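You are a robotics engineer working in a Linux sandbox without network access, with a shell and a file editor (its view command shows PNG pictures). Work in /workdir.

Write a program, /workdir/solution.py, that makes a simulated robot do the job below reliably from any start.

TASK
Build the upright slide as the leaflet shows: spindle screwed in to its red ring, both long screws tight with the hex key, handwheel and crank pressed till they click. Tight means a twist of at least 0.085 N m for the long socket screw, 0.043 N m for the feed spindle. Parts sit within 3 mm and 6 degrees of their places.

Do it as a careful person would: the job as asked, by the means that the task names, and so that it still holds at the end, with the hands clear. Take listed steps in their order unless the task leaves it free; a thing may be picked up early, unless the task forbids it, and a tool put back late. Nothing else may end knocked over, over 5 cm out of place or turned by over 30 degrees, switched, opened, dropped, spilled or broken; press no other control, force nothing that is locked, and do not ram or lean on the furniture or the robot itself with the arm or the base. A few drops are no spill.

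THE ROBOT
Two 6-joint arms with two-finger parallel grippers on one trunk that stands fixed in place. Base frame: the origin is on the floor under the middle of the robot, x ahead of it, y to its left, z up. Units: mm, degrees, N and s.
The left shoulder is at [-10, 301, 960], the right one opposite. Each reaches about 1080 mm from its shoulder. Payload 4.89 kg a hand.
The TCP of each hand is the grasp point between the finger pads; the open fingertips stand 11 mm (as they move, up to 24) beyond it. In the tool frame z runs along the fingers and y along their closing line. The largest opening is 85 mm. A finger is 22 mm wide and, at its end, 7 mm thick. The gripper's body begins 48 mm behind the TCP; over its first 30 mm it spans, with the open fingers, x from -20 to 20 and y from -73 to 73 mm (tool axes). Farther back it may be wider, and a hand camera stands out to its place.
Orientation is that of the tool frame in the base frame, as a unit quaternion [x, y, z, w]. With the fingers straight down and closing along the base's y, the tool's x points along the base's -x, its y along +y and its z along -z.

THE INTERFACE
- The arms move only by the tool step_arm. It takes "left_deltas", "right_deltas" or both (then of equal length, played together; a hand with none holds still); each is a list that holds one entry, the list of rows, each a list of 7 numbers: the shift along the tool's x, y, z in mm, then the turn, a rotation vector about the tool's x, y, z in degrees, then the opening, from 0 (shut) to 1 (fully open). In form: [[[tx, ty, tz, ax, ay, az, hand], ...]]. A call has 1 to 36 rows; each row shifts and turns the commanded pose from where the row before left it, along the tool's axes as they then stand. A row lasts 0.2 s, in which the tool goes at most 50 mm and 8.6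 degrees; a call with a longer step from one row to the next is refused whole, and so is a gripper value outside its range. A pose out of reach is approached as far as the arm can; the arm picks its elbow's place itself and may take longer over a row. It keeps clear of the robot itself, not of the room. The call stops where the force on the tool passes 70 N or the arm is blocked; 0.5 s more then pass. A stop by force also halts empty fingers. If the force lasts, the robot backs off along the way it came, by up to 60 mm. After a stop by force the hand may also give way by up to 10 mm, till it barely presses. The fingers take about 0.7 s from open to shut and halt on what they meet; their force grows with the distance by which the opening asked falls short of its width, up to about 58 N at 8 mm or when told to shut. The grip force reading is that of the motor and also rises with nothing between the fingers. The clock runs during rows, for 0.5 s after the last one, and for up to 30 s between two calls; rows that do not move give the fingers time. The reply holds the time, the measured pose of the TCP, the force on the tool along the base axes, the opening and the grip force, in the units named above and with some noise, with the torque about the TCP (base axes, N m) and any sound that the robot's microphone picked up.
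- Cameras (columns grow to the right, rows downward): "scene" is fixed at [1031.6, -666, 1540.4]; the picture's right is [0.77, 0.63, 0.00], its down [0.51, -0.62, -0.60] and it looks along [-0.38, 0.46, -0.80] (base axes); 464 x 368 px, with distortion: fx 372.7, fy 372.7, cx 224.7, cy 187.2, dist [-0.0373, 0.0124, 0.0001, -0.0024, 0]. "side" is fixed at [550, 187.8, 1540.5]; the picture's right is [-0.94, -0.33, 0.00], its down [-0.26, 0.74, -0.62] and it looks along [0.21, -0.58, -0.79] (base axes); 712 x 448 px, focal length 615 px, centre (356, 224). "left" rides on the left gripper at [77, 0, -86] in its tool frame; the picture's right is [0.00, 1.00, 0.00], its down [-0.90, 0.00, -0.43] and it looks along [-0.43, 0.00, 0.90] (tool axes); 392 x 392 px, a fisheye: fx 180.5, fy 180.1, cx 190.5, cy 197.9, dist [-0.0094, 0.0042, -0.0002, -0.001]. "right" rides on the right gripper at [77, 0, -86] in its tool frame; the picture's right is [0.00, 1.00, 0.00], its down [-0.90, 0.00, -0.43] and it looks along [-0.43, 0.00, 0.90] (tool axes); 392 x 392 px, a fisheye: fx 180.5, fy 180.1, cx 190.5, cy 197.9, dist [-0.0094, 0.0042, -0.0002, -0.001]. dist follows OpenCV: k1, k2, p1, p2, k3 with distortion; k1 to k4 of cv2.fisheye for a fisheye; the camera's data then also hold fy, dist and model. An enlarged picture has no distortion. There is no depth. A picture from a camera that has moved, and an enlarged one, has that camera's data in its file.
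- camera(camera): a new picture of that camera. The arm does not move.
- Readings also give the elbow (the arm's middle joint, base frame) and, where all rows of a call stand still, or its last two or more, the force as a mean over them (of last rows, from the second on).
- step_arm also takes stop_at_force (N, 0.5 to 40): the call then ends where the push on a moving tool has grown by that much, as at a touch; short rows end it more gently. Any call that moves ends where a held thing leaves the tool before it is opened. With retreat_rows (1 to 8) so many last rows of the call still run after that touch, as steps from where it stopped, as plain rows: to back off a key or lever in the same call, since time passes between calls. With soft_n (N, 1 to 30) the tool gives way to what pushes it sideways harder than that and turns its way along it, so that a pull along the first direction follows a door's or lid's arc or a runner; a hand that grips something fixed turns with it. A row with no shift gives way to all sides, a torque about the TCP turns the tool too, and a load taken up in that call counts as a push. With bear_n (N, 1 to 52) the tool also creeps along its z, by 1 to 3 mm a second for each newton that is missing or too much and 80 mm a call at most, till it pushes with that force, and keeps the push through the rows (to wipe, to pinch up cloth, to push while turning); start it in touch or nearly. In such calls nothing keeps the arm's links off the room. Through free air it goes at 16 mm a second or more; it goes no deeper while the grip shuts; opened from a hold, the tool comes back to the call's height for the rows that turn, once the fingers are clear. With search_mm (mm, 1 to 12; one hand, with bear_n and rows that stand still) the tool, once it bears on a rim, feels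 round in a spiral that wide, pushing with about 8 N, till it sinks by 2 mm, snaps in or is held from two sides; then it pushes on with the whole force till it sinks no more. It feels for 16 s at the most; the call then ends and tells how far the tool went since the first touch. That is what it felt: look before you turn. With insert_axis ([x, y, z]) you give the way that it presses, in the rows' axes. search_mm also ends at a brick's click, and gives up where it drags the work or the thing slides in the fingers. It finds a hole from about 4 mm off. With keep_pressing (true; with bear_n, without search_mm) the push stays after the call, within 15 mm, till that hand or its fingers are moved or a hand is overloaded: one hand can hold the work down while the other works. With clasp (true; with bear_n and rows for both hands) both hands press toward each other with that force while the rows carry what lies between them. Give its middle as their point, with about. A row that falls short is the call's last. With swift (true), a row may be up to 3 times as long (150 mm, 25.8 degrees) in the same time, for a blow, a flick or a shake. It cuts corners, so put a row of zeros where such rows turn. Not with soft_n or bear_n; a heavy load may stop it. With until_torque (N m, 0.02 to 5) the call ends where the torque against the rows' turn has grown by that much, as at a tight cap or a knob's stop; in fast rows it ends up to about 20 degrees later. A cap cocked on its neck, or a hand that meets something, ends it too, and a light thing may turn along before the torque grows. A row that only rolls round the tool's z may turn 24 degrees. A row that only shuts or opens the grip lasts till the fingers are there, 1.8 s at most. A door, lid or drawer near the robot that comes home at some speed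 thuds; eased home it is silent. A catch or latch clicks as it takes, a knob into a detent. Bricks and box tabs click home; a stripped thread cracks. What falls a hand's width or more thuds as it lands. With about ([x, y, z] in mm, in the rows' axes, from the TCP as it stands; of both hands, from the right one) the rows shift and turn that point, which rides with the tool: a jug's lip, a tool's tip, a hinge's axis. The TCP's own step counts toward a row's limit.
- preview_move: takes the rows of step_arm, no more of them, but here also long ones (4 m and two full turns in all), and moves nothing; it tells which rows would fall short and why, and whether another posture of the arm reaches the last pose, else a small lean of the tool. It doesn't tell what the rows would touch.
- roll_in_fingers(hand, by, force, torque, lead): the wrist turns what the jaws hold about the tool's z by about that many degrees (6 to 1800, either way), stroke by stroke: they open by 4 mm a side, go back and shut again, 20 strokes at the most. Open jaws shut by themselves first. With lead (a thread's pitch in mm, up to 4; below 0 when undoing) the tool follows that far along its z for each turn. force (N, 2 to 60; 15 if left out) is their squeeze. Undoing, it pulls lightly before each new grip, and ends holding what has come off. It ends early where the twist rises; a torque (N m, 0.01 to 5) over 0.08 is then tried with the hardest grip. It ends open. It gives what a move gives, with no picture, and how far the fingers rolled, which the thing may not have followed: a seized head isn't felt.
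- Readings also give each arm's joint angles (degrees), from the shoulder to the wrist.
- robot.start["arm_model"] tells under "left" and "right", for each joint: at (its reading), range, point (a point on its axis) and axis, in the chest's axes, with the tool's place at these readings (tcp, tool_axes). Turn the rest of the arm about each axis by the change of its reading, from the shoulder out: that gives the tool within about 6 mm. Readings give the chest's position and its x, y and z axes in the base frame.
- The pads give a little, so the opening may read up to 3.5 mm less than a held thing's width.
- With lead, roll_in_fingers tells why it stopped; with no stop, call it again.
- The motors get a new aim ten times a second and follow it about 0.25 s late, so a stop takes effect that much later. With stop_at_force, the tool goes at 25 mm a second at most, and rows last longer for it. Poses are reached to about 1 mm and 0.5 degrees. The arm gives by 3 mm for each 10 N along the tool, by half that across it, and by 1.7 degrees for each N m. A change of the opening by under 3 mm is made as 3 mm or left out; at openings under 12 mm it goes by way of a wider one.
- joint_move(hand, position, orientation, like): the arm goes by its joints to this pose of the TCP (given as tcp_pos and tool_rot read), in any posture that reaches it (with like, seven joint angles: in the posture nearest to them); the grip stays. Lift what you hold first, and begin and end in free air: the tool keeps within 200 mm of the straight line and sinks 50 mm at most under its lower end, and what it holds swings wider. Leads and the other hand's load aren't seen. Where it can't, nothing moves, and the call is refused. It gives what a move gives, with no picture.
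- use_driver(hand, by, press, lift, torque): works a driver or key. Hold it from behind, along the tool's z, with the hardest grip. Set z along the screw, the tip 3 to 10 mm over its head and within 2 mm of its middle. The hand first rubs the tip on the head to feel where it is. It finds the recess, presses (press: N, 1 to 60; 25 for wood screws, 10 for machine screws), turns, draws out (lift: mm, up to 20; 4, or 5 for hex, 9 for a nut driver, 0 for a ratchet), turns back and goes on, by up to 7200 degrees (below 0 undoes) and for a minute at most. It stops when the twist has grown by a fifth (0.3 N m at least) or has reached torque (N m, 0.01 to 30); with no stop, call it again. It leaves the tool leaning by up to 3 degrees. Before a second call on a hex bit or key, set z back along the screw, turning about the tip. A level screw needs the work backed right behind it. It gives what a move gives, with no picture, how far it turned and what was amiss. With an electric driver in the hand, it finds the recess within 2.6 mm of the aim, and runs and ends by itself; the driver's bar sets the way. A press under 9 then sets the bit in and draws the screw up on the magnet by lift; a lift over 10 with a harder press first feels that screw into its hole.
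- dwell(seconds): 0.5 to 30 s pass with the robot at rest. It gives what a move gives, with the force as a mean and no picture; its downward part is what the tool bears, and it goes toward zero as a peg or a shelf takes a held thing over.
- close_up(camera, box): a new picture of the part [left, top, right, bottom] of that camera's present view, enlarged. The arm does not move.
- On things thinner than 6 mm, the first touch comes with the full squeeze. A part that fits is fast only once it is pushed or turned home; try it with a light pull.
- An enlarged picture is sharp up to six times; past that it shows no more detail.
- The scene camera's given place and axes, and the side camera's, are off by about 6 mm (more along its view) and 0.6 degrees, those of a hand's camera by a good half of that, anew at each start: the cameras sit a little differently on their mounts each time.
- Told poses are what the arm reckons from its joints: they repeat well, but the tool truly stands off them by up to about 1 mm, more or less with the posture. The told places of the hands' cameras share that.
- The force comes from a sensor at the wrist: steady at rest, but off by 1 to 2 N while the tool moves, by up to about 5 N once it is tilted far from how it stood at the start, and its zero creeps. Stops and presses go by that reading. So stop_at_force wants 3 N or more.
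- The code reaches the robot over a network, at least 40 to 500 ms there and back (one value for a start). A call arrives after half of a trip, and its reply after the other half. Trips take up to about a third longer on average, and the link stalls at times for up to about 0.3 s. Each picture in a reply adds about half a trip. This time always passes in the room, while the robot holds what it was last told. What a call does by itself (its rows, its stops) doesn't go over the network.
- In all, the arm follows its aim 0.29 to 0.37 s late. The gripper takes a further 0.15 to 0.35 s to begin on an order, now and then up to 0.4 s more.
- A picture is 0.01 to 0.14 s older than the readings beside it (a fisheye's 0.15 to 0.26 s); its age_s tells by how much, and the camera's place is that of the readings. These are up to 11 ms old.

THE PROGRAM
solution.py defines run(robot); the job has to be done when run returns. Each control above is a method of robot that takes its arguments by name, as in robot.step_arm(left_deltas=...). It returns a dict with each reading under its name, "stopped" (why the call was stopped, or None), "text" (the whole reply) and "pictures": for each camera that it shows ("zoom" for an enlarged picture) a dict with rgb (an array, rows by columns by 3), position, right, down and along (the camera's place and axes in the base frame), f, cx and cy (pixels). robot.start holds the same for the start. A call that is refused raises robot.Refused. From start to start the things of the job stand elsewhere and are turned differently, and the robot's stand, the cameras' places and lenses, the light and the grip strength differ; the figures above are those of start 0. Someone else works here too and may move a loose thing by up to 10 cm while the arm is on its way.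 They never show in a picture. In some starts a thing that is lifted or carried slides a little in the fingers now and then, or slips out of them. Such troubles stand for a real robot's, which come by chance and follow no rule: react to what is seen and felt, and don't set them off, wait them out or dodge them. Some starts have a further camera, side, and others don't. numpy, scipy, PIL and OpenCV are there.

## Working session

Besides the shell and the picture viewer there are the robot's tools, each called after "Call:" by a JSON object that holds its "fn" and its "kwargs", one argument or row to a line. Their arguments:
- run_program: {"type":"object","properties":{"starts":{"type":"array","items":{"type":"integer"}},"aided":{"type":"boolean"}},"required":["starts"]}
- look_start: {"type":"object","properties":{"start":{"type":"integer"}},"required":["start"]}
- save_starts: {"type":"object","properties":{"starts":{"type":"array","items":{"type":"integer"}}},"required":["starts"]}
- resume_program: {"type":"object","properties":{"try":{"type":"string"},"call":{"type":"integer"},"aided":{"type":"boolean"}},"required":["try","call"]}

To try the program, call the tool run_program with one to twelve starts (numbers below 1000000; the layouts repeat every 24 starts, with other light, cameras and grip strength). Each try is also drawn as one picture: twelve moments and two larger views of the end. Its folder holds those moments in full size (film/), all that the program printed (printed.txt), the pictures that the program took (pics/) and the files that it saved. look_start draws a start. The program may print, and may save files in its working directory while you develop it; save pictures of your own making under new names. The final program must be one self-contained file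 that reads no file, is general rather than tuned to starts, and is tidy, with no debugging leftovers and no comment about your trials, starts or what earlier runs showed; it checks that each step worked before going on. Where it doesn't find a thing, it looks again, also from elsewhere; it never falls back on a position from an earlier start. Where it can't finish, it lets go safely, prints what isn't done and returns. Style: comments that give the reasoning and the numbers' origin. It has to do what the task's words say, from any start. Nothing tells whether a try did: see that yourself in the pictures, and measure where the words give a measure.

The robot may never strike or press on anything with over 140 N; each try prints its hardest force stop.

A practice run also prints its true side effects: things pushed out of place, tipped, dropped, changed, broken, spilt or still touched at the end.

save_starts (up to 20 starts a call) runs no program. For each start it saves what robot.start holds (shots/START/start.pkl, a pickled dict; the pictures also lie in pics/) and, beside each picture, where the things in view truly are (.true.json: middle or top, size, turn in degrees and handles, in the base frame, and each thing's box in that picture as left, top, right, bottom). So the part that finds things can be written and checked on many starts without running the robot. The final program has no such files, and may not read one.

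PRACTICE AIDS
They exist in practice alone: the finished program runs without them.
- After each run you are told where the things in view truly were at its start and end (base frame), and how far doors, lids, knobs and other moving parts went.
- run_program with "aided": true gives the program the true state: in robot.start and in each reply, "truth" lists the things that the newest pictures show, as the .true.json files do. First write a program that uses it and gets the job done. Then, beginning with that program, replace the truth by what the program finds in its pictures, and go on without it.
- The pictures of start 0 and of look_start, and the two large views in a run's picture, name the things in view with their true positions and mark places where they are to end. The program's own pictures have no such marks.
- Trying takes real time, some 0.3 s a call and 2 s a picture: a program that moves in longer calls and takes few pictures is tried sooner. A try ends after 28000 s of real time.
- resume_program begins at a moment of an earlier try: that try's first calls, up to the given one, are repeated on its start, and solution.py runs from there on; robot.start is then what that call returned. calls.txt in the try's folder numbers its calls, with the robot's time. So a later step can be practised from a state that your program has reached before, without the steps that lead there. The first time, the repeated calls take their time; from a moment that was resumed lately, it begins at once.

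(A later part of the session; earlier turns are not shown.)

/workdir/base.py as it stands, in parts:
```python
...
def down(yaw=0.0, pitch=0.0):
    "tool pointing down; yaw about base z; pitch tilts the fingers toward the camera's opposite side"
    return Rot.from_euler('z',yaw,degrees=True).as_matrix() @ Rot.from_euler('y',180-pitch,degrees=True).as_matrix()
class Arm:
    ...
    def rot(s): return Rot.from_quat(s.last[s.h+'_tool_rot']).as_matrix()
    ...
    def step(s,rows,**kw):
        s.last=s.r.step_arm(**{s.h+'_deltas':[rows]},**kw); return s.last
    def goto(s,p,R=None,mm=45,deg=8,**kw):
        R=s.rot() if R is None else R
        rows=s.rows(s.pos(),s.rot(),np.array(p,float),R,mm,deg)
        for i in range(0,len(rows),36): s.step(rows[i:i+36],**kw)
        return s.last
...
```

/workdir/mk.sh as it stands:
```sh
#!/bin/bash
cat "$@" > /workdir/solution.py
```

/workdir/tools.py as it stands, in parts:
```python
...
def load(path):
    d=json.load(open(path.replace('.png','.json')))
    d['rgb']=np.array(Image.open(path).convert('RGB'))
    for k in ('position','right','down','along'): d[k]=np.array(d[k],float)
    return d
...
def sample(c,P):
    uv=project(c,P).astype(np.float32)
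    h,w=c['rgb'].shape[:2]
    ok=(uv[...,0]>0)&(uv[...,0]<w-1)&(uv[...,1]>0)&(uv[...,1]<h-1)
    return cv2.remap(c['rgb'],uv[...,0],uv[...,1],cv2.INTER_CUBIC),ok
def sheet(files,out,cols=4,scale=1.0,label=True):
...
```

Call:
{"fn": "run_program", "kwargs": {
  "starts": [0]
}}

```text
start 0: the program ran to its end; ended at 38 s after 60 calls; force stops 0; side effects: none; picture: runs/006_start0/film.png
truly, at the start (base frame, mm): slide foot middle [836.0, -300.0, 751.0], turned 58.0 degrees; guide column middle [685.0, -190.0, 794.0], turned -90.0 degrees; red buffer ring middle [665.0, -272.0, 744.0], turned 32.0 degrees; guide column middle [730.0, -190.0, 794.0], turned -90.0 degrees; red buffer ring middle [836.0, -531.0, 744.0], turned -68.0 degrees; slide table middle [633.0, -77.0, 761.0], turned -90.0 degrees; thrust ring middle [671.0, -317.0, 743.0], turned 68.0 degrees; head plate middle [703.0, -364.0, 748.0], turned -175.0 degrees; graduated collar middle [652.0, -508.0, 746.0], turned -6.0 degrees; long socket screw middle [684.0, -122.0, 806.0], turned -90.0 degrees; long socket screw middle [720.0, -122.0, 806.0], turned -90.0 degrees; feed spindle middle [775.0, -190.0, 786.0], turned -90.0 degrees; slide handwheel middle [710.0, -440.0, 748.0], turned 87.0 degrees; crank handle middle [613.0, -183.0, 746.0], turned 57.0 degrees; stepped shaft middle [680.0, -10.0, 774.0], turned -90.0 degrees; short shaft middle [715.0, -10.0, 767.0], turned -90.0 degrees
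truly, at the end (base frame, mm): slide foot middle [836.0, -300.0, 751.0], turned 58.0 degrees; guide column middle [685.0, -190.0, 794.0], turned -90.0 degrees; red buffer ring middle [665.0, -272.0, 744.0], turned 32.0 degrees; guide column middle [730.0, -190.0, 794.0], turned -90.0 degrees; red buffer ring middle [836.0, -531.0, 744.0], turned -68.0 degrees; slide table middle [633.0, -77.0, 761.0], turned -90.0 degrees; thrust ring middle [671.0, -317.0, 743.0], turned 68.0 degrees; head plate middle [703.0, -364.0, 748.0], turned -175.0 degrees; graduated collar middle [652.0, -508.0, 746.0], turned -6.0 degrees; long socket screw middle [684.0, -122.0, 806.0], turned -90.0 degrees; long socket screw middle [720.0, -122.0, 806.0], turned -90.0 degrees; feed spindle middle [775.0, -190.0, 786.0], turned -90.0 degrees; slide handwheel middle [710.0, -440.0, 748.0], turned 87.0 degrees; crank handle middle [613.0, -183.0, 746.0], turned 57.0 degrees; blue hex key middle [776.0, -122.0, 797.0], turned -90.0 degrees; black shaft middle [750.0, -10.0, 777.0], turned -90.0 degrees
time: 5.4
left_tcp_pos: [559.5, -27.8, 1028.3]
left_tool_rot: [0.0, 1.0, -0.001, -0.001]
left_ft_force: [0.0, -0.1, -0.1]
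left_mean force: [-0.03, -0.06, 0.11]
left_torque: [0.02, 0.01, 0.0]
left_gripper_width: 85.3
left_grasp_force: 0.0
left_joint angles: [30.3, 24.0, 0.0, 77.4, 101.4, 89.9, 30.3]
left_elbow: [205.8, 327.1, 1348.0]
right_tcp_pos: [940.1, -329.9, 1009.9]
right_tool_rot: [0.001, 0.976, -0.002, 0.217]
right_ft_force: [1.5, -2.0, 0.5]
right_mean force: [1.12, -1.31, 0.51]
right_torque: [0.23, 0.19, 0.11]
right_gripper_width: 85.3
right_grasp_force: 0.1
right_joint angles: [-3.2, 44.2, 0.0, 57.3, 126.5, 88.8, -2.8]
right_elbow: [355.8, -429.9, 1264.8]
right joints allow a turn about the tool's z of: [170.0, -170.0]
chest position: [-0.2, 0.1, 960.0]
chest axes: [[1.0, 0.0, 0.0], [0.0, 1.0, 0.0], [0.0, 0.0, 1.0]]
```

```bash
cd /workdir; python3 -c "
from tools import *
fs=sorted(glob.glob('runs/006_start0/pics/*zoom.png'))
cs=[load(f) for f in fs[:25]]
c=cs[0]
f=950
u,v=np.meshgrid(np.arange(-950,950),np.arange(-500,1000))
P=c['position']+300*(c['along']+u[...,None]/f*c['right']+v[...,None]/f*c['down'])
out=np.zeros(u.shape+(3,),np.uint8)
for k in sorted(cs,key=lambda k:k['f']):
    im,ok=sample(k,P); out[ok]=im[ok]
Image.fromarray(out[::-1,::-1]).save('tmp/leaf.png')
sheet([np.array(Image.open(f))[::-1,::-1] for f in fs[25:]],'tmp/parts.png',4,1.2)
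"
```

```text
(no output)
```

View /workdir/tmp/leaf.png

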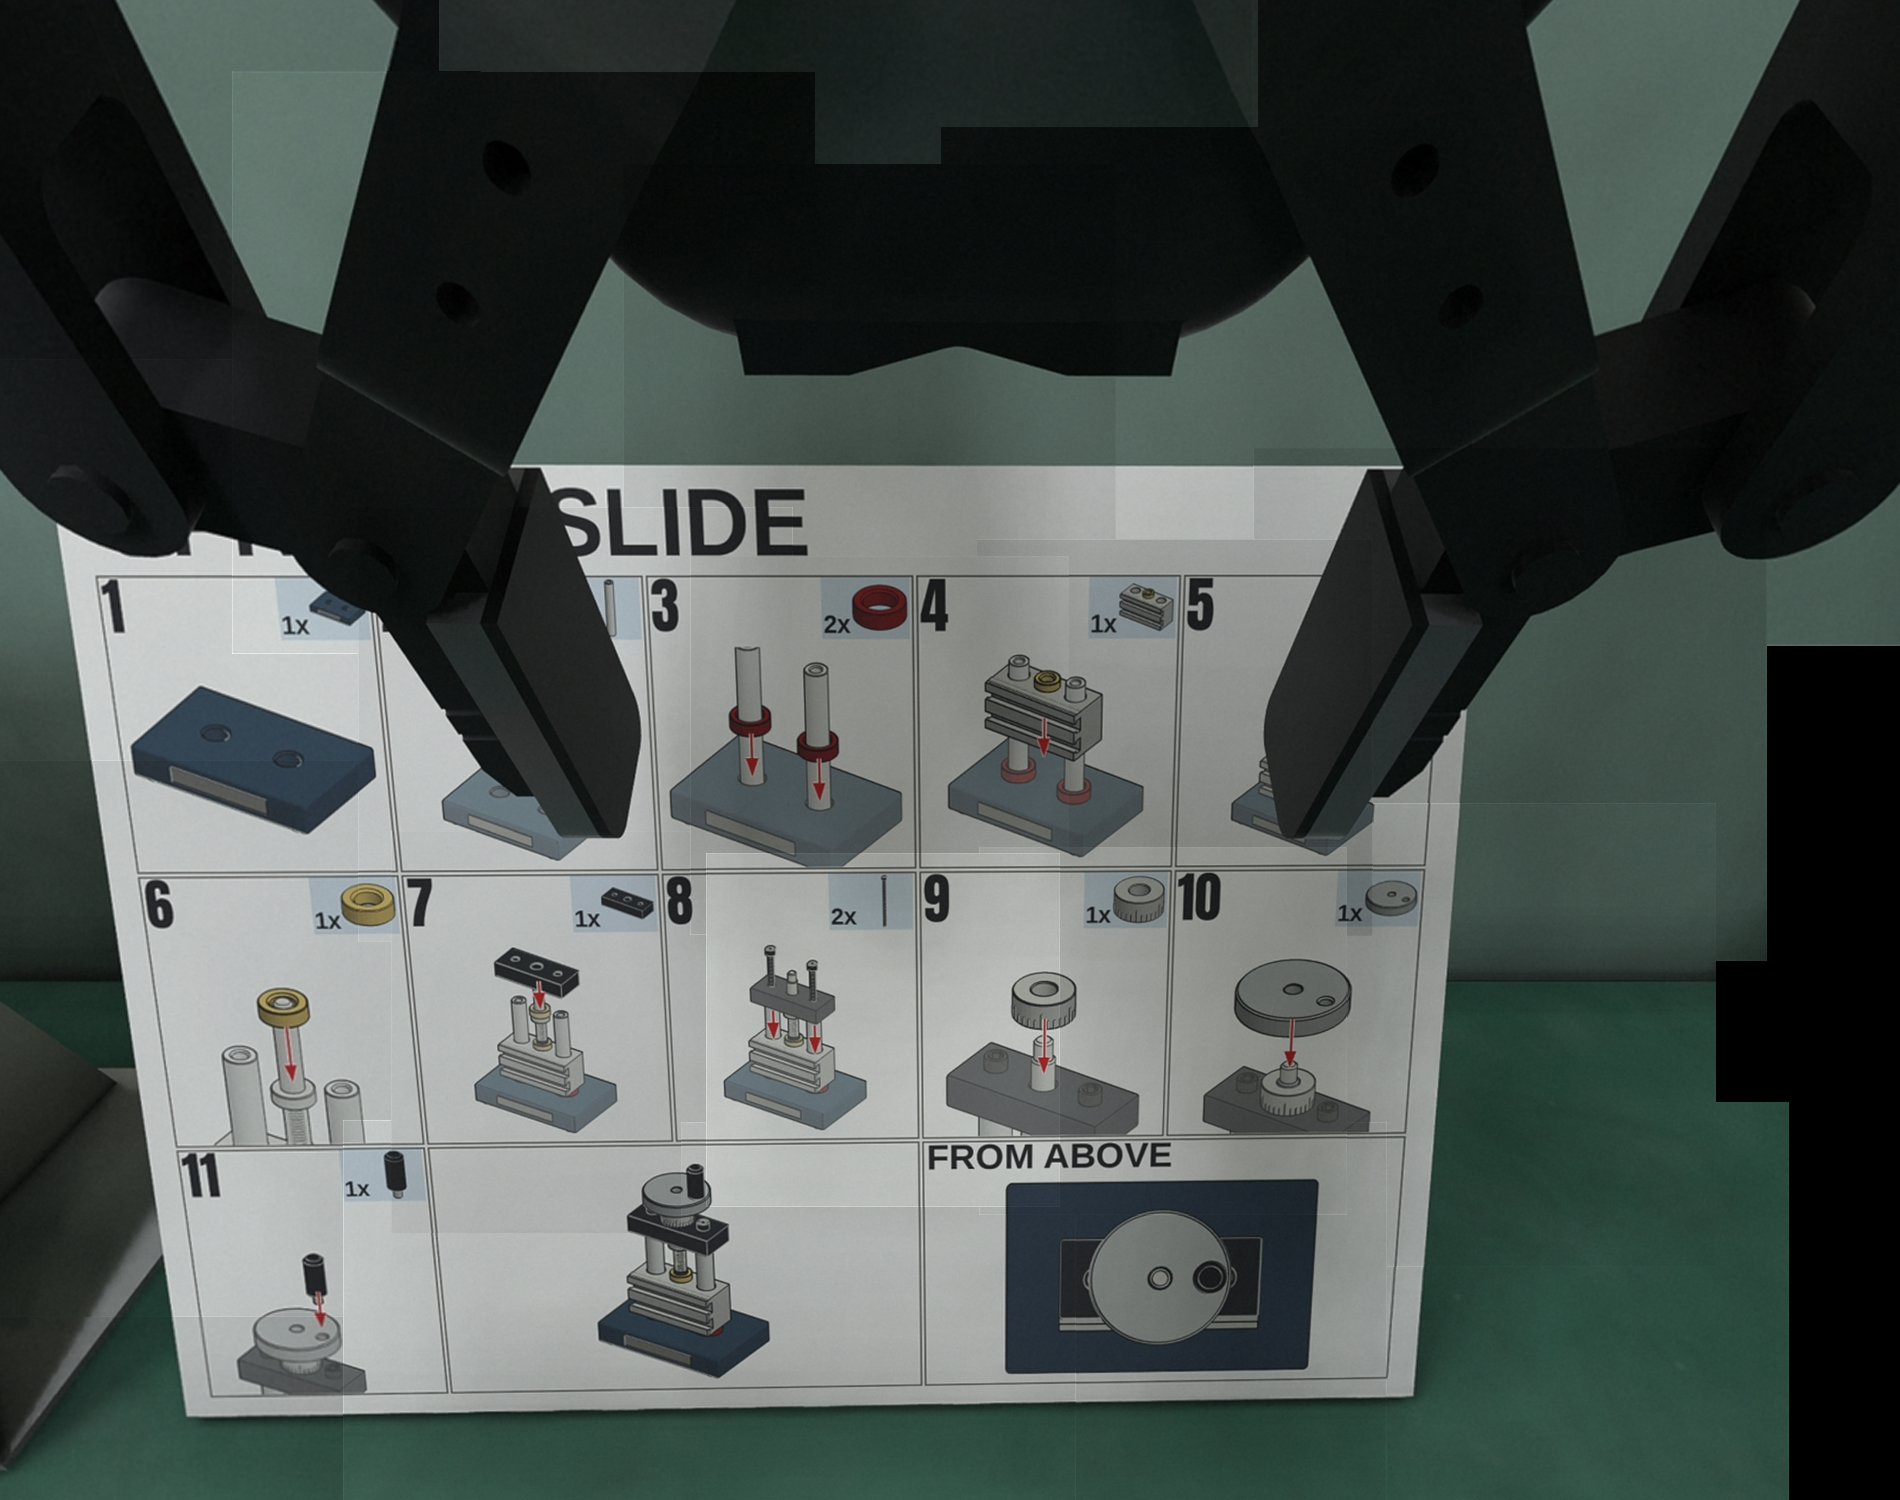

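View /workdir/tmp/parts.png

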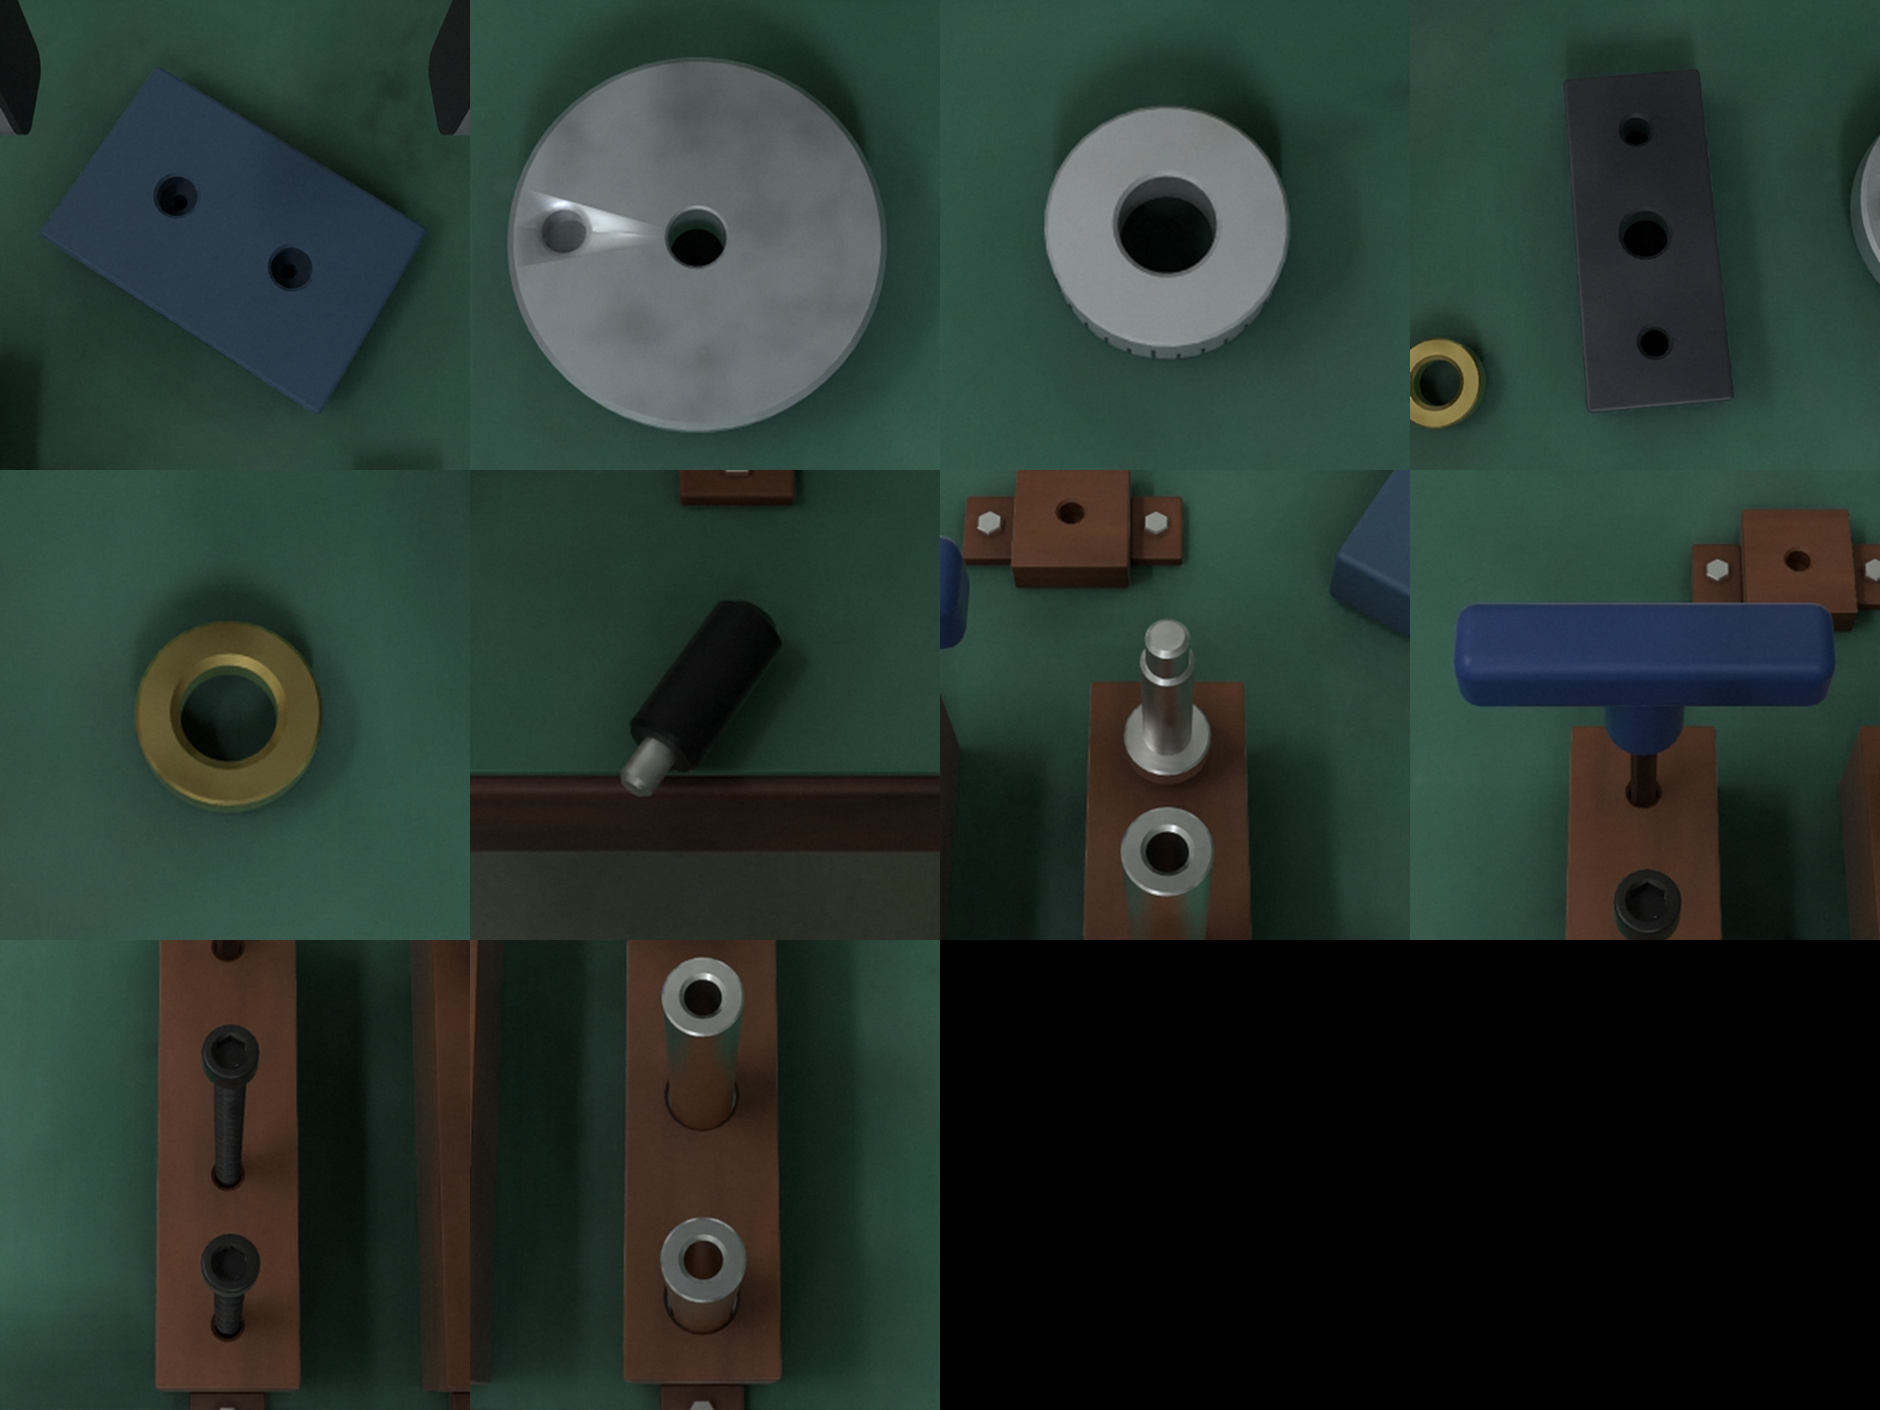

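```bash
cd /workdir; python3 -c "
import pickle,numpy as np
for s in range(24):
    d=pickle.load(open(f'shots/{s}/start.pkl','rb'))
    p=d['pictures']; c=p['scene']; t=(740-c['position'][2])/c['along'][2]
    print(s,d['left_tcp_pos'],d['right_tcp_pos'],d['left_tool_rot'],d['right_joint angles'],np.round(c['position']+t*c['along']),c['f'],p['right']['f'],p['right']['cx'],p['right']['cy'],p['left']['f'], d['arm_model']['right']['point'][0])
"
cat > t1.py <<'EOF'
def run(robot):
    print(robot.start['truth'])
    a=Arm(robot,'right')
    def show(t): 
        r=a.last; print(t,r['time'],r['right_tcp_pos'],np.round(Rot.from_matrix(a.rot()@down().T).as_rotvec(degrees=True),2),r['right_ft_force'],r.get('right_mean force'),r['right_gripper_width'],r['right_grasp_force'],r['stopped'])
    a.goto([760,-540,900],down(0,0)); show('goto')
    for i in range(4): a.step([[0,0,0,0,0,0,1]]); show('zero')
    for i in range(6): a.step([[0.2,0,0,0,0,0,1]]); show('x0.2')
    for i in range(6): a.step([[0,0.2,0,0,0,0,1]]); show('y0.2')
    for i in range(4): a.step([[0,0,0,0.1,0,0,1]]); show('rx0.1')
    for i in range(3): a.goto([760,-540,800],down(0,0)); show('goto')
    a.last=robot.dwell(seconds=1); show('dwell')
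    for g in (1,0.75,0.5,0.3,0.15,0.0):
        a.grip=g; a.step([[0,0,0,0,0,0,g]]); show('grip')
        a.goto([760,-540,770],down(0,0))
        a.step([[0,0,1,0,0,0,g]]*25,stop_at_force=4); show('touch')
        if g==1: print(a.last['text'])
        a.step([[0,0,0,0,0,0,g]]*2); show('rest')
        a.step([[0,0,-1,0,0,0,g]]+[[0,0,0,0,0,0,g]]*2); show('up1')
        a.step([[0,0,-1,0,0,0,g]]+[[0,0,0,0,0,0,g]]*2); show('up1')
        a.goto([760,-540,780],down(0,0)); show('up')
EOF
./mk.sh base.py t1.py
```

```text
0 [559.5, -27.8, 1028.2] [522.8, -485.3, 1048.3] [0.0, 1.0, -0.001, 0.0] [-24.7, -4.4, 0.0, 108.1, 103.6, 89.9, -24.7] [ 655. -205.  740.] 372.7 180.5 190.5 197.9 180.5 [60.0, -420.0, 0.0]
1 [550.8, 104.0, 1006.3] [547.4, -349.6, 1020.8] [0.0, 1.0, 0.0, 0.0] [-7.6, 0.2, 0.0, 107.9, 108.1, 90.0, -7.6] [ 806. -446.  740.] 491.4 180.5 190.5 197.9 180.5 [60.0, -420.0, 0.0]
2 [558.4, 49.4, 1083.2] [531.1, -404.8, 1077.9] [0.0, 1.0, 0.0, 0.0] [-14.6, -4.7, 0.0, 104.1, 99.4, 90.1, -14.7] [ 792. -368.  740.] 428.9 180.5 190.5 197.9 180.5 [60.0, -420.0, 0.0]
3 [560.5, 8.7, 1031.3] [458.2, -381.6, 1030.1] [0.0, 1.0, 0.0, 0.0] [-14.1, -13.9, 0.0, 118.8, 105.0, 90.0, -14.1] [ 621. -410.  740.] 402.9 180.5 190.5 197.9 180.5 [60.0, -420.0, 0.0]
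4 [555.2, 75.5, 1051.4] [541.2, -424.2, 987.8] [0.0, 1.0, 0.0, 0.0] [-16.7, 0.3, 0.0, 113.0, 113.2, 90.0, -16.7] [ 869. -311.  740.] 441.4 180.5 190.5 197.9 180.5 [60.0, -420.0, 0.0]
5 [544.0, 135.6, 1048.0] [545.2, -382.8, 1056.3] [-0.001, 1.0, 0.0, -0.001] [-11.5, -2.0, 0.0, 104.7, 102.8, 90.1, -11.6] [ 864. -357.  740.] 491.4 180.5 190.5 197.9 180.5 [60.0, -420.0, 0.0]
6 [553.2, 89.8, 1079.7] [414.4, -378.2, 1045.6] [0.0, 1.0, 0.0, 0.0] [-15.3, -21.5, 0.0, 121.5, 100.1, 89.9, -15.3] [ 862. -332.  740.] 491.4 180.5 190.5 197.9 180.5 [60.0, -420.0, 0.0]
7 [551.9, 99.4, 1036.8] [501.2, -438.6, 1035.4] [-0.001, 1.0, -0.001, 0.0] [-20.0, -7.7, 0.0, 113.0, 105.3, 90.0, -20.1] [ 641. -384.  740.] 419.0 180.5 190.5 197.9 180.5 [60.0, -420.0, 0.0]
8 [560.1, 22.7, 1064.9] [493.5, -414.8, 1086.4] [0.0, 1.0, 0.0, -0.001] [-17.3, -10.4, 0.0, 107.6, 97.3, 90.1, -17.2] [ 882. -343.  740.] 456.7 180.5 190.5 197.9 180.5 [60.0, -420.0, 0.0]
9 [559.1, 38.2, 1072.5] [492.8, -360.5, 1047.5] [0.0, 1.0, 0.0, 0.0] [-10.0, -8.9, 0.0, 112.3, 103.4, 90.0, -10.0] [ 940. -405.  740.] 491.4 180.5 190.5 197.9 180.5 [60.0, -420.0, 0.0]
10 [409.8, 516.7, 1037.5] [554.4, 81.0, 986.2] [-0.001, 1.0, 0.0, 0.0] [34.4, 29.9, 0.0, 74.8, 104.7, 89.9, 34.5] [572. 357. 740.] 409.5 180.5 190.5 197.9 180.5 [60.0, -420.0, 0.0]
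11 [548.3, 115.7, 1065.8] [512.5, -335.3, 1036.6] [0.0, 1.0, 0.0, 0.001] [-6.3, -5.0, 0.0, 110.5, 105.5, 90.0, -6.3] [ 716. -265.  740.] 420.3 180.5 190.5 197.9 180.5 [60.0, -420.0, 0.0]
12 [548.1, 118.9, 1036.4] [579.7, -341.9, 1033.5] [0.0, 1.0, 0.0, 0.0] [-6.3, 4.2, 0.0, 101.8, 106.0, 89.9, -6.2] [ 778. -255.  740.] 425.5 180.5 190.5 197.9 180.5 [60.0, -420.0, 0.0]
13 [560.0, 25.1, 1052.4] [485.6, -441.8, 1024.7] [0.0, 1.0, 0.0, 0.0] [-21.3, -9.7, 0.0, 116.3, 106.7, 90.0, -21.3] [ 819. -351.  740.] 491.4 180.5 190.5 197.9 180.5 [60.0, -420.0, 0.0]
14 [652.8, 69.4, 1005.5] [391.1, -402.1, 990.8] [0.0, 1.0, 0.0, 0.0] [-20.6, -23.7, 0.0, 130.9, 107.3, 90.2, -20.7] [ 825. -385.  740.] 491.4 180.5 190.5 197.9 180.5 [60.0, -420.0, 0.0]
15 [558.5, 48.0, 1066.2] [491.8, -411.0, 1044.4] [0.0, 1.0, 0.0, 0.0] [-16.9, -9.5, 0.0, 113.2, 103.7, 90.1, -16.9] [ 976. -350.  740.] 491.4 180.5 190.5 197.9 180.5 [60.0, -420.0, 0.0]
16 [644.6, 54.5, 1011.3] [541.0, -528.1, 998.0] [0.0, 1.0, -0.001, 0.0] [-28.4, 1.4, 0.0, 110.3, 111.7, 90.0, -28.4] [ 644. -283.  740.] 404.1 180.5 190.5 197.9 180.5 [60.0, -420.0, 0.0]
17 [545.5, 128.7, 1017.5] [566.7, -342.5, 1007.0] [0.0, 1.0, 0.0, 0.0] [-6.4, 3.6, 0.0, 106.5, 110.2, 90.0, -6.5] [ 650. -204.  740.] 393.8 180.5 190.5 197.9 180.5 [60.0, -420.0, 0.0]
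18 [605.3, 127.9, 1081.3] [422.4, -368.2, 1054.9] [0.0, 1.0, 0.0, 0.0] [-13.4, -20.2, 0.0, 119.3, 99.1, 89.8, -13.2] [ 728. -295.  740.] 413.4 180.5 190.5 197.9 180.5 [60.0, -420.0, 0.0]
19 [551.4, 99.2, 1022.3] [434.6, -354.1, 1015.3] [0.0, 1.0, 0.0, 0.0] [-10.7, -16.5, 0.0, 122.8, 106.4, 90.0, -10.7] [ 643. -325.  740.] 398.2 180.5 190.5 197.9 180.5 [60.0, -420.0, 0.0]
20 [464.7, 576.5, 1028.0] [466.0, 86.1, 1061.5] [0.0, 1.0, 0.0, 0.0] [39.3, 20.2, 0.0, 77.9, 98.1, 90.0, 39.3] [718. 364. 740.] 403.0 180.5 190.5 197.9 180.5 [60.0, -420.0, 0.0]
21 [559.0, -37.4, 1032.6] [438.3, -567.6, 1080.9] [0.0, 1.0, 0.0, -0.001] [-40.5, -14.5, 0.0, 111.7, 97.4, 90.1, -40.6] [ 847. -491.  740.] 491.4 180.5 190.5 197.9 180.5 [60.0, -420.0, 0.0]
22 [544.4, 132.8, 1031.8] [536.6, -313.1, 1071.5] [0.0, 1.0, 0.0, 0.0] [-3.3, -2.2, 0.0, 102.6, 100.5, 90.0, -3.3] [ 721. -271.  740.] 444.7 180.5 190.5 197.9 180.5 [60.0, -420.0, 0.0]
23 [644.9, 46.8, 1014.9] [416.4, -375.7, 1008.2] [0.0, 1.0, 0.0, -0.001] [-14.8, -19.7, 0.0, 126.0, 106.4, 90.0, -14.8] [ 788. -290.  740.] 491.4 180.5 190.5 197.9 180.5 [60.0, -420.0, 0.0]
```

Call:
{"fn": "run_program", "kwargs": {
  "starts": [0],
  "aided": true
}}

```text
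start 0: the program ran to its end; ended at 88 s after 67 calls; force stops 0; side effects: none; picture: runs/007_start0/film.png
truly, at the start (base frame, mm): slide foot middle [836.0, -300.0, 751.0], turned 58.0 degrees; guide column middle [685.0, -190.0, 794.0], turned -90.0 degrees; red buffer ring middle [665.0, -272.0, 744.0], turned 32.0 degrees; guide column middle [730.0, -190.0, 794.0], turned -90.0 degrees; red buffer ring middle [836.0, -531.0, 744.0], turned -68.0 degrees; slide table middle [633.0, -77.0, 761.0], turned -90.0 degrees; thrust ring middle [671.0, -317.0, 743.0], turned 68.0 degrees; head plate middle [703.0, -364.0, 748.0], turned -175.0 degrees; graduated collar middle [652.0, -508.0, 746.0], turned -6.0 degrees; long socket screw middle [684.0, -122.0, 806.0], turned -90.0 degrees; long socket screw middle [720.0, -122.0, 806.0], turned -90.0 degrees; feed spindle middle [775.0, -190.0, 786.0], turned -90.0 degrees; slide handwheel middle [710.0, -440.0, 748.0], turned 87.0 degrees; crank handle middle [613.0, -183.0, 746.0], turned 57.0 degrees; stepped shaft middle [680.0, -10.0, 774.0], turned -90.0 degrees; short shaft middle [715.0, -10.0, 767.0], turned -90.0 degrees
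truly, at the end (base frame, mm): slide foot middle [836.0, -300.0, 751.0], turned 58.0 degrees; guide column middle [685.0, -190.0, 794.0], turned -90.0 degrees; red buffer ring middle [665.0, -272.0, 744.0], turned 32.0 degrees; guide column middle [730.0, -190.0, 794.0], turned -90.0 degrees; red buffer ring middle [836.0, -531.0, 744.0], turned -68.0 degrees; slide table middle [633.0, -77.0, 761.0], turned -90.0 degrees; thrust ring middle [671.0, -317.0, 743.0], turned 68.0 degrees; head plate middle [703.0, -364.0, 748.0], turned -175.0 degrees; graduated collar middle [652.0, -508.0, 746.0], turned -6.0 degrees; long socket screw middle [684.0, -122.0, 806.0], turned -90.0 degrees; long socket screw middle [720.0, -122.0, 806.0], turned -90.0 degrees; feed spindle middle [775.0, -190.0, 786.0], turned -90.0 degrees; slide handwheel middle [710.0, -440.0, 748.0], turned 87.0 degrees; crank handle middle [613.0, -183.0, 746.0], turned 57.0 degrees; stepped shaft middle [680.0, -10.0, 774.0], turned -90.0 degrees; short shaft middle [715.0, -10.0, 767.0], turned -90.0 degrees
4] [-0.11  0.23 -0.  ] [1.2, 0.0, 0.4] [1.18, -0.02, 0.52] 42.3 0.1 None
up1 57.4 [760.2, -540.3, 762.5] [-0.11  0.23 -0.  ] [0.9, -0.4, 0.3] [0.92, -0.35, 0.27] 42.3 0.1 None
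up 58.4 [759.6, -540.3, 779.3] [ 0.34 -0.11  0.  ] [0.4, 0.2, -1.0] None 42.3 0.1 None
grip 59.7 [759.7, -540.2, 779.6] [ 0.34 -0.11  0.  ] [0.8, 0.0, -0.6] [0.83, -0.07, -0.6] 25.2 0.1 None
touch 63.7 [760.0, -540.0, 762.0] [0.   0.23 0.  ] [0.8, 0.7, 0.5] None 25.2 0.1 stopped in row 13 (right hand): the force on the tool changed by as much as was asked; the commanded pose now lies on the row's line, as far along as the tool got
rest 64.8 [760.0, -540.0, 762.0] [-0.11  0.23 -0.  ] [0.8, 0.4, 0.0] [0.79, 0.62, 0.22] 25.2 0.1 None
up1 66.1 [759.9, -540.1, 763.1] [-0.11  0.23 -0.  ] [0.8, 0.5, -0.2] [0.76, 0.53, -0.1] 25.2 0.1 None
up1 67.4 [759.8, -539.9, 764.1] [-0.11  0.23 -0.  ] [0.4, 0.4, 0.0] [0.52, 0.45, -0.03] 25.2 0.0 None
up 68.3 [760.1, -539.6, 779.1] [ 0.23 -0.11  0.  ] [0.2, 0.0, 0.0] None 25.2 0.0 None
grip 69.4 [760.1, -539.5, 779.3] [ 0.23 -0.23  0.  ] [0.2, 0.0, -0.3] [0.21, 0.08, -0.15] 12.5 0.0 None
touch 73.0 [759.8, -540.3, 762.5] [-0.11  0.23 -0.  ] [0.1, 0.0, 0.9] None 12.5 0.0 stopped in row 10 (right hand): the force on the tool changed by as much as was asked; the commanded pose now lies on the row's line, as far along as the tool got
rest 74.1 [759.8, -540.3, 762.5] [-0.11  0.23 -0.  ] [-0.1, -0.1, 0.6] [0.01, -0.03, 0.58] 12.5 0.1 None
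up1 75.4 [759.8, -540.4, 763.5] [-0.11  0.23 -0.  ] [0.0, 0.4, -0.4] [-0.01, 0.36, -0.09] 12.5 0.1 None
up1 76.7 [759.6, -540.4, 764.4] [-0.11  0.23 -0.  ] [0.0, 0.5, -0.2] [-0.03, 0.48, -0.19] 12.5 0.0 None
up 77.7 [760.5, -540.1, 779.6] [-0.11  0.11 -0.  ] [0.4, -0.4, -1.0] None 12.5 0.1 None
grip 79.2 [760.5, -540.2, 779.7] [-0.11  0.11 -0.  ] [0.5, -0.1, -1.1] [0.5, -0.14, -1.03] 0.0 43.1 None
touch 83.0 [760.1, -539.7, 762.2] [ 0.23 -0.23  0.  ] [0.2, 0.4, 1.4] None 0.0 43.0 stopped in row 12 (right hand): the force on the tool changed by as much as was asked; the commanded pose now lies on the row's line, as far along as the tool got
rest 84.1 [760.1, -539.7, 762.2] [ 0.23 -0.23  0.  ] [0.1, 0.8, 0.8] [0.15, 0.64, 0.94] 0.0 43.0 None
up1 85.4 [760.1, -539.7, 763.0] [ 0.23 -0.34  0.  ] [-0.1, 0.7, 0.6] [-0.02, 0.63, 0.57] 0.0 42.9 None
up1 86.8 [760.0, -539.6, 764.1] [ 0.23 -0.34  0.  ] [0.2, 0.1, 0.5] [0.16, 0.33, 0.55] 0.0 42.1 None
up 87.7 [760.2, -539.9, 779.6] [-0.11  0.11 -0.  ] [1.0, 0.3, -0.5] None 0.0 42.4 None
```

```bash
cd /workdir; head -c 600 runs/007_start0/printed.txt; echo; sed -n 2,75p runs/007_start0/printed.txt | cut -c1-170
```

```text
[{'name': 'slide foot', 'centre': [836.0, -300.0, 751.0], 'size': [116.0, 76.0, 22.0], 'yaw': 58.0, 'tilt': 0, 'foot_top_z': [740.0, 762.0]}, {'name': 'guide column', 'centre': [685.0, -190.0, 794.0], 'size': [14.0, 13.0, 100.0], 'yaw': -90.0, 'tilt': 0, 'foot_top_z': [744.0, 844.0]}, {'name': 'red buffer ring', 'centre': [665.0, -272.0, 744.0], 'size': [24.0, 23.0, 8.0], 'yaw': 32.0, 'tilt': 0, 'foot_top_z': [740.0, 748.0]}, {'name': 'guide column', 'centre': [730.0, -190.0, 794.0], 'size': [14.0, 13.0, 100.0], 'yaw': -90.0, 'tilt': 0, 'foot_top_z': [744.0, 844.0]}, {'name': 'red buffer ring'
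goto 2.1 [759.7, -539.8, 899.7] [0.23 0.34 0.  ] [0.7, 0.1, 1.4] None 85.3 0.1 None
zero 3.0 [759.6, -540.0, 899.8] [0.11 0.11 0.  ] [0.4, 0.5, 0.6] [0.37, 0.47, 0.69] 85.3 0.1 None
zero 3.9 [759.7, -540.0, 899.8] [0.11 0.11 0.  ] [0.2, 0.5, 0.6] [0.36, 0.45, 0.66] 85.3 0.0 None
zero 4.9 [759.7, -540.0, 899.8] [0.11 0.11 0.  ] [0.3, 0.4, 0.5] [0.35, 0.43, 0.66] 85.3 0.1 None
zero 5.8 [759.7, -540.0, 899.8] [0.11 0.11 0.  ] [0.4, 0.5, 0.6] [0.34, 0.44, 0.65] 85.3 0.2 None
x0.2 6.7 [759.7, -540.0, 899.8] [0.11 0.11 0.  ] [0.5, 0.5, 0.7] None 85.3 0.1 None
x0.2 7.6 [759.7, -540.0, 899.8] [0.11 0.11 0.  ] [0.2, 0.4, 0.8] None 85.3 0.0 None
x0.2 8.5 [759.7, -540.0, 899.8] [0.11 0.11 0.  ] [0.2, 0.5, 0.7] None 85.3 0.0 None
x0.2 9.4 [759.7, -540.0, 899.8] [0.11 0.11 0.  ] [0.4, 0.4, 0.8] None 85.3 0.0 None
x0.2 10.4 [759.7, -540.0, 899.8] [0.11 0.11 0.  ] [0.3, 0.5, 0.7] None 85.3 0.1 None
x0.2 11.3 [758.8, -540.4, 899.8] [0.11 0.11 0.  ] [0.6, 0.7, 0.4] None 85.3 0.0 None
y0.2 12.2 [758.8, -540.3, 899.8] [0.11 0.11 0.  ] [0.7, 0.5, 0.5] None 85.3 0.0 None
y0.2 13.1 [759.2, -539.1, 899.8] [0.11 0.11 0.  ] [0.0, 0.0, 0.5] None 85.3 0.1 None
y0.2 14.0 [759.1, -539.3, 899.8] [0.11 0.11 0.  ] [0.1, 0.3, 0.3] None 85.3 0.0 None
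y0.2 14.9 [759.1, -539.3, 899.8] [0.11 0.11 0.  ] [0.0, 0.0, 0.3] None 85.3 0.1 None
y0.2 15.9 [759.1, -539.3, 899.8] [0.11 0.11 0.  ] [0.0, 0.2, 0.2] None 85.3 0.0 None
y0.2 16.8 [759.1, -539.3, 899.8] [0.11 0.11 0.  ] [0.0, 0.1, 0.3] None 85.3 0.1 None
rx0.1 17.7 [759.1, -539.3, 899.8] [0.11 0.11 0.  ] [0.1, 0.2, 0.3] None 85.3 0.2 None
rx0.1 18.6 [758.5, -538.6, 899.8] [-0.34 -0.23 -0.  ] [0.7, -0.2, -0.3] None 85.3 0.1 None
rx0.1 19.5 [758.6, -538.6, 900.1] [-0.34 -0.23 -0.  ] [0.7, -0.2, -0.1] None 85.3 0.0 None
rx0.1 20.4 [758.6, -538.6, 900.1] [-0.34 -0.23 -0.  ] [0.9, -0.1, -0.3] None 85.3 0.1 None
goto 21.8 [760.4, -540.5, 799.9] [-0.11  0.23 -0.  ] [0.8, -0.2, 0.9] None 85.3 0.1 None
goto 22.7 [759.4, -539.8, 799.8] [-0.11  0.23 -0.  ] [1.1, -0.2, 0.6] None 85.3 0.1 None
goto 23.6 [759.8, -540.1, 799.9] [ 0.23 -0.23  0.  ] [0.6, -0.6, 0.6] None 85.3 0.1 None
dwell 25.1 [759.8, -540.2, 799.7] [ 0.23 -0.23  0.  ] [0.8, -0.3, 0.5] [0.62, -0.37, 0.52] 85.3 0.1 None
grip 26.1 [759.7, -540.2, 799.7] [ 0.23 -0.23  0.  ] [0.7, -0.4, 0.7] [0.63, -0.35, 0.52] 85.3 0.1 None
touch 32.5 [760.7, -539.8, 748.8] [0.   0.23 0.  ] [-0.1, -0.5, 1.2] None 85.3 0.6 stopped in row 25 (right hand): the force on the tool changed by as much as was asked; 
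time: 32.5
left_tcp_pos: [559.4, -27.8, 1028.3]
left_tool_rot: [0.0, 1.0, -0.001, 0.0]
left_ft_force: [-0.2, 0.3, 0.5]
left_torque: [-0.02, -0.02, 0.0]
left_gripper_width: 85.3
left_grasp_force: 0.1
left_joint angles: [30.3, 24.0, 0.0, 77.4, 101.4, 89.9, 30.3]
left_elbow: [205.8, 327.1, 1348.0]
right_tcp_pos: [760.7, -539.8, 748.8]
right_tool_rot: [0.0, 1.0, 0.0, -0.002]
right_ft_force: [-0.1, -0.5, 1.2]
right_torque: [0.06, -0.01, 0.02]
right_gripper_width: 85.3
right_grasp_force: 0.6
right_joint angles: [-20.5, 46.3, 0.0, 85.7, 131.8, 90.1, -20.5]
right_elbow: [350.1, -521.1, 1254.1]
right joints allow a turn about the tool's z of: [190.0, -150.0]
chest position: [-0.2, 0.1, 960.0]
chest axes: [[1.0, 0.0, 0.0], [0.0, 1.0, 0.0], [0.0, 0.0, 1.0]]
stopped in row 25 (right hand): the force on the tool changed by as much as was asked; the commanded pose now lies on the row's line, as far along as the tool got
rest 33.6 [760.7, -539.7, 748.9] [-0.11  0.23 -0.  ] [-0.4, -0.5, 0.9] [-0.2, -0.52, 1.0] 85.3 0.5 None
up1 35.0 [760.5, -539.9, 750.1] [-0.11  0.23 -0.  ] [0.5, 0.0, 0.0] [0.44, -0.18, -0.01] 85.3 0.2 None
up1 36.3 [760.6, -539.7, 751.2] [-0.11  0.23 -0.  ] [0.7, 0.2, -0.2] [0.51, 0.23, -0.23] 85.3 0.0 None
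up 37.2 [759.3, -540.3, 779.3] [ 0.23 -0.23  0.  ] [0.4, -0.1, 0.1] None 85.3 0.1 None
grip 38.5 [759.3, -540.2, 779.7] [ 0.23 -0.23  0.  ] [0.2, 0.2, 0.2] [0.24, 0.16, 0.13] 64.4 0.1 None
touch 43.5 [760.1, -540.0, 756.0] [0.   0.23 0.  ] [0.7, 0.0, 1.1] None 64.4 0.5 stopped in row 17 (right hand): the force on the tool changed by as much as was asked; th
rest 44.6 [760.1, -540.0, 756.1] [-0.11  0.23 -0.  ] [0.5, 0.1, 0.7] [0.63, 0.12, 0.8] 64.4 0.6 None
up1 45.9 [760.3, -539.9, 757.4] [-0.11  0.23 -0.  ] [0.6, 0.5, 0.2] [0.6, 0.48, 0.24] 64.4 0.1 None
up1 47.2 [760.2, -540.0, 758.0] [-0.11  0.23 -0.  ] [0.9, 0.4, 0.2] [0.86, 0.43, 0.32] 64.4 0.0 None
up 48.1 [759.9, -540.0, 779.6] [-0.23 -0.46 -0.  ] [0.7, 0.9, -0.4] None 64.4 0.0 None
grip 49.5 [759.9, -539.9, 779.7] [-0.23 -0.46 -0.  ] [0.3, 0.7, -0.3] [0.37, 0.66, -0.3] 42.3 0.1 None
touch 53.7 [760.0, -540.0, 760.5] [0.   0.23 0.  ] [0.9, -0.3, 1.0] None 42.3 0.0 stopped in row 14 (right hand): the force on the tool changed by as much as was asked; t
rest 54.8 [760.0, -540.0, 760.6] [-0.11  0.23 -0.  ] [0.8, -0.3, 0.8] [0.98, -0.36, 0.84] 42.3 0.1 None
up1 56.1 [759.8, -540.2, 761.4] [-0.11  0.23 -0.  ] [1.2, 0.0, 0.4] [1.18, -0.02, 0.52] 42.3 0.1 None
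up1 57.4 [760.2, -540.3, 762.5] [-0.11  0.23 -0.  ] [0.9, -0.4, 0.3] [0.92, -0.35, 0.27] 42.3 0.1 None
up 58.4 [759.6, -540.3, 779.3] [ 0.34 -0.11  0.  ] [0.4, 0.2, -1.0] None 42.3 0.1 None
grip 59.7 [759.7, -540.2, 779.6] [ 0.34 -0.11  0.  ] [0.8, 0.0, -0.6] [0.83, -0.07, -0.6] 25.2 0.1 None
touch 63.7 [760.0, -540.0, 762.0] [0.   0.23 0.  ] [0.8, 0.7, 0.5] None 25.2 0.1 stopped in row 13 (right hand): the force on the tool changed by as much as was asked; th
rest 64.8 [760.0, -540.0, 762.0] [-0.11  0.23 -0.  ] [0.8, 0.4, 0.0] [0.79, 0.62, 0.22] 25.2 0.1 None
up1 66.1 [759.9, -540.1, 763.1] [-0.11  0.23 -0.  ] [0.8, 0.5, -0.2] [0.76, 0.53, -0.1] 25.2 0.1 None
up1 67.4 [759.8, -539.9, 764.1] [-0.11  0.23 -0.  ] [0.4, 0.4, 0.0] [0.52, 0.45, -0.03] 25.2 0.0 None
up 68.3 [760.1, -539.6, 779.1] [ 0.23 -0.11  0.  ] [0.2, 0.0, 0.0] None 25.2 0.0 None
grip 69.4 [760.1, -539.5, 779.3] [ 0.23 -0.23  0.  ] [0.2, 0.0, -0.3] [0.21, 0.08, -0.15] 12.5 0.0 None
touch 73.0 [759.8, -540.3, 762.5] [-0.11  0.23 -0.  ] [0.1, 0.0, 0.9] None 12.5 0.0 stopped in row 10 (right hand): the force on the tool changed by as much as was asked;
rest 74.1 [759.8, -540.3, 762.5] [-0.11  0.23 -0.  ] [-0.1, -0.1, 0.6] [0.01, -0.03, 0.58] 12.5 0.1 None
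up1 75.4 [759.8, -540.4, 763.5] [-0.11  0.23 -0.  ] [0.0, 0.4, -0.4] [-0.01, 0.36, -0.09] 12.5 0.1 None
```

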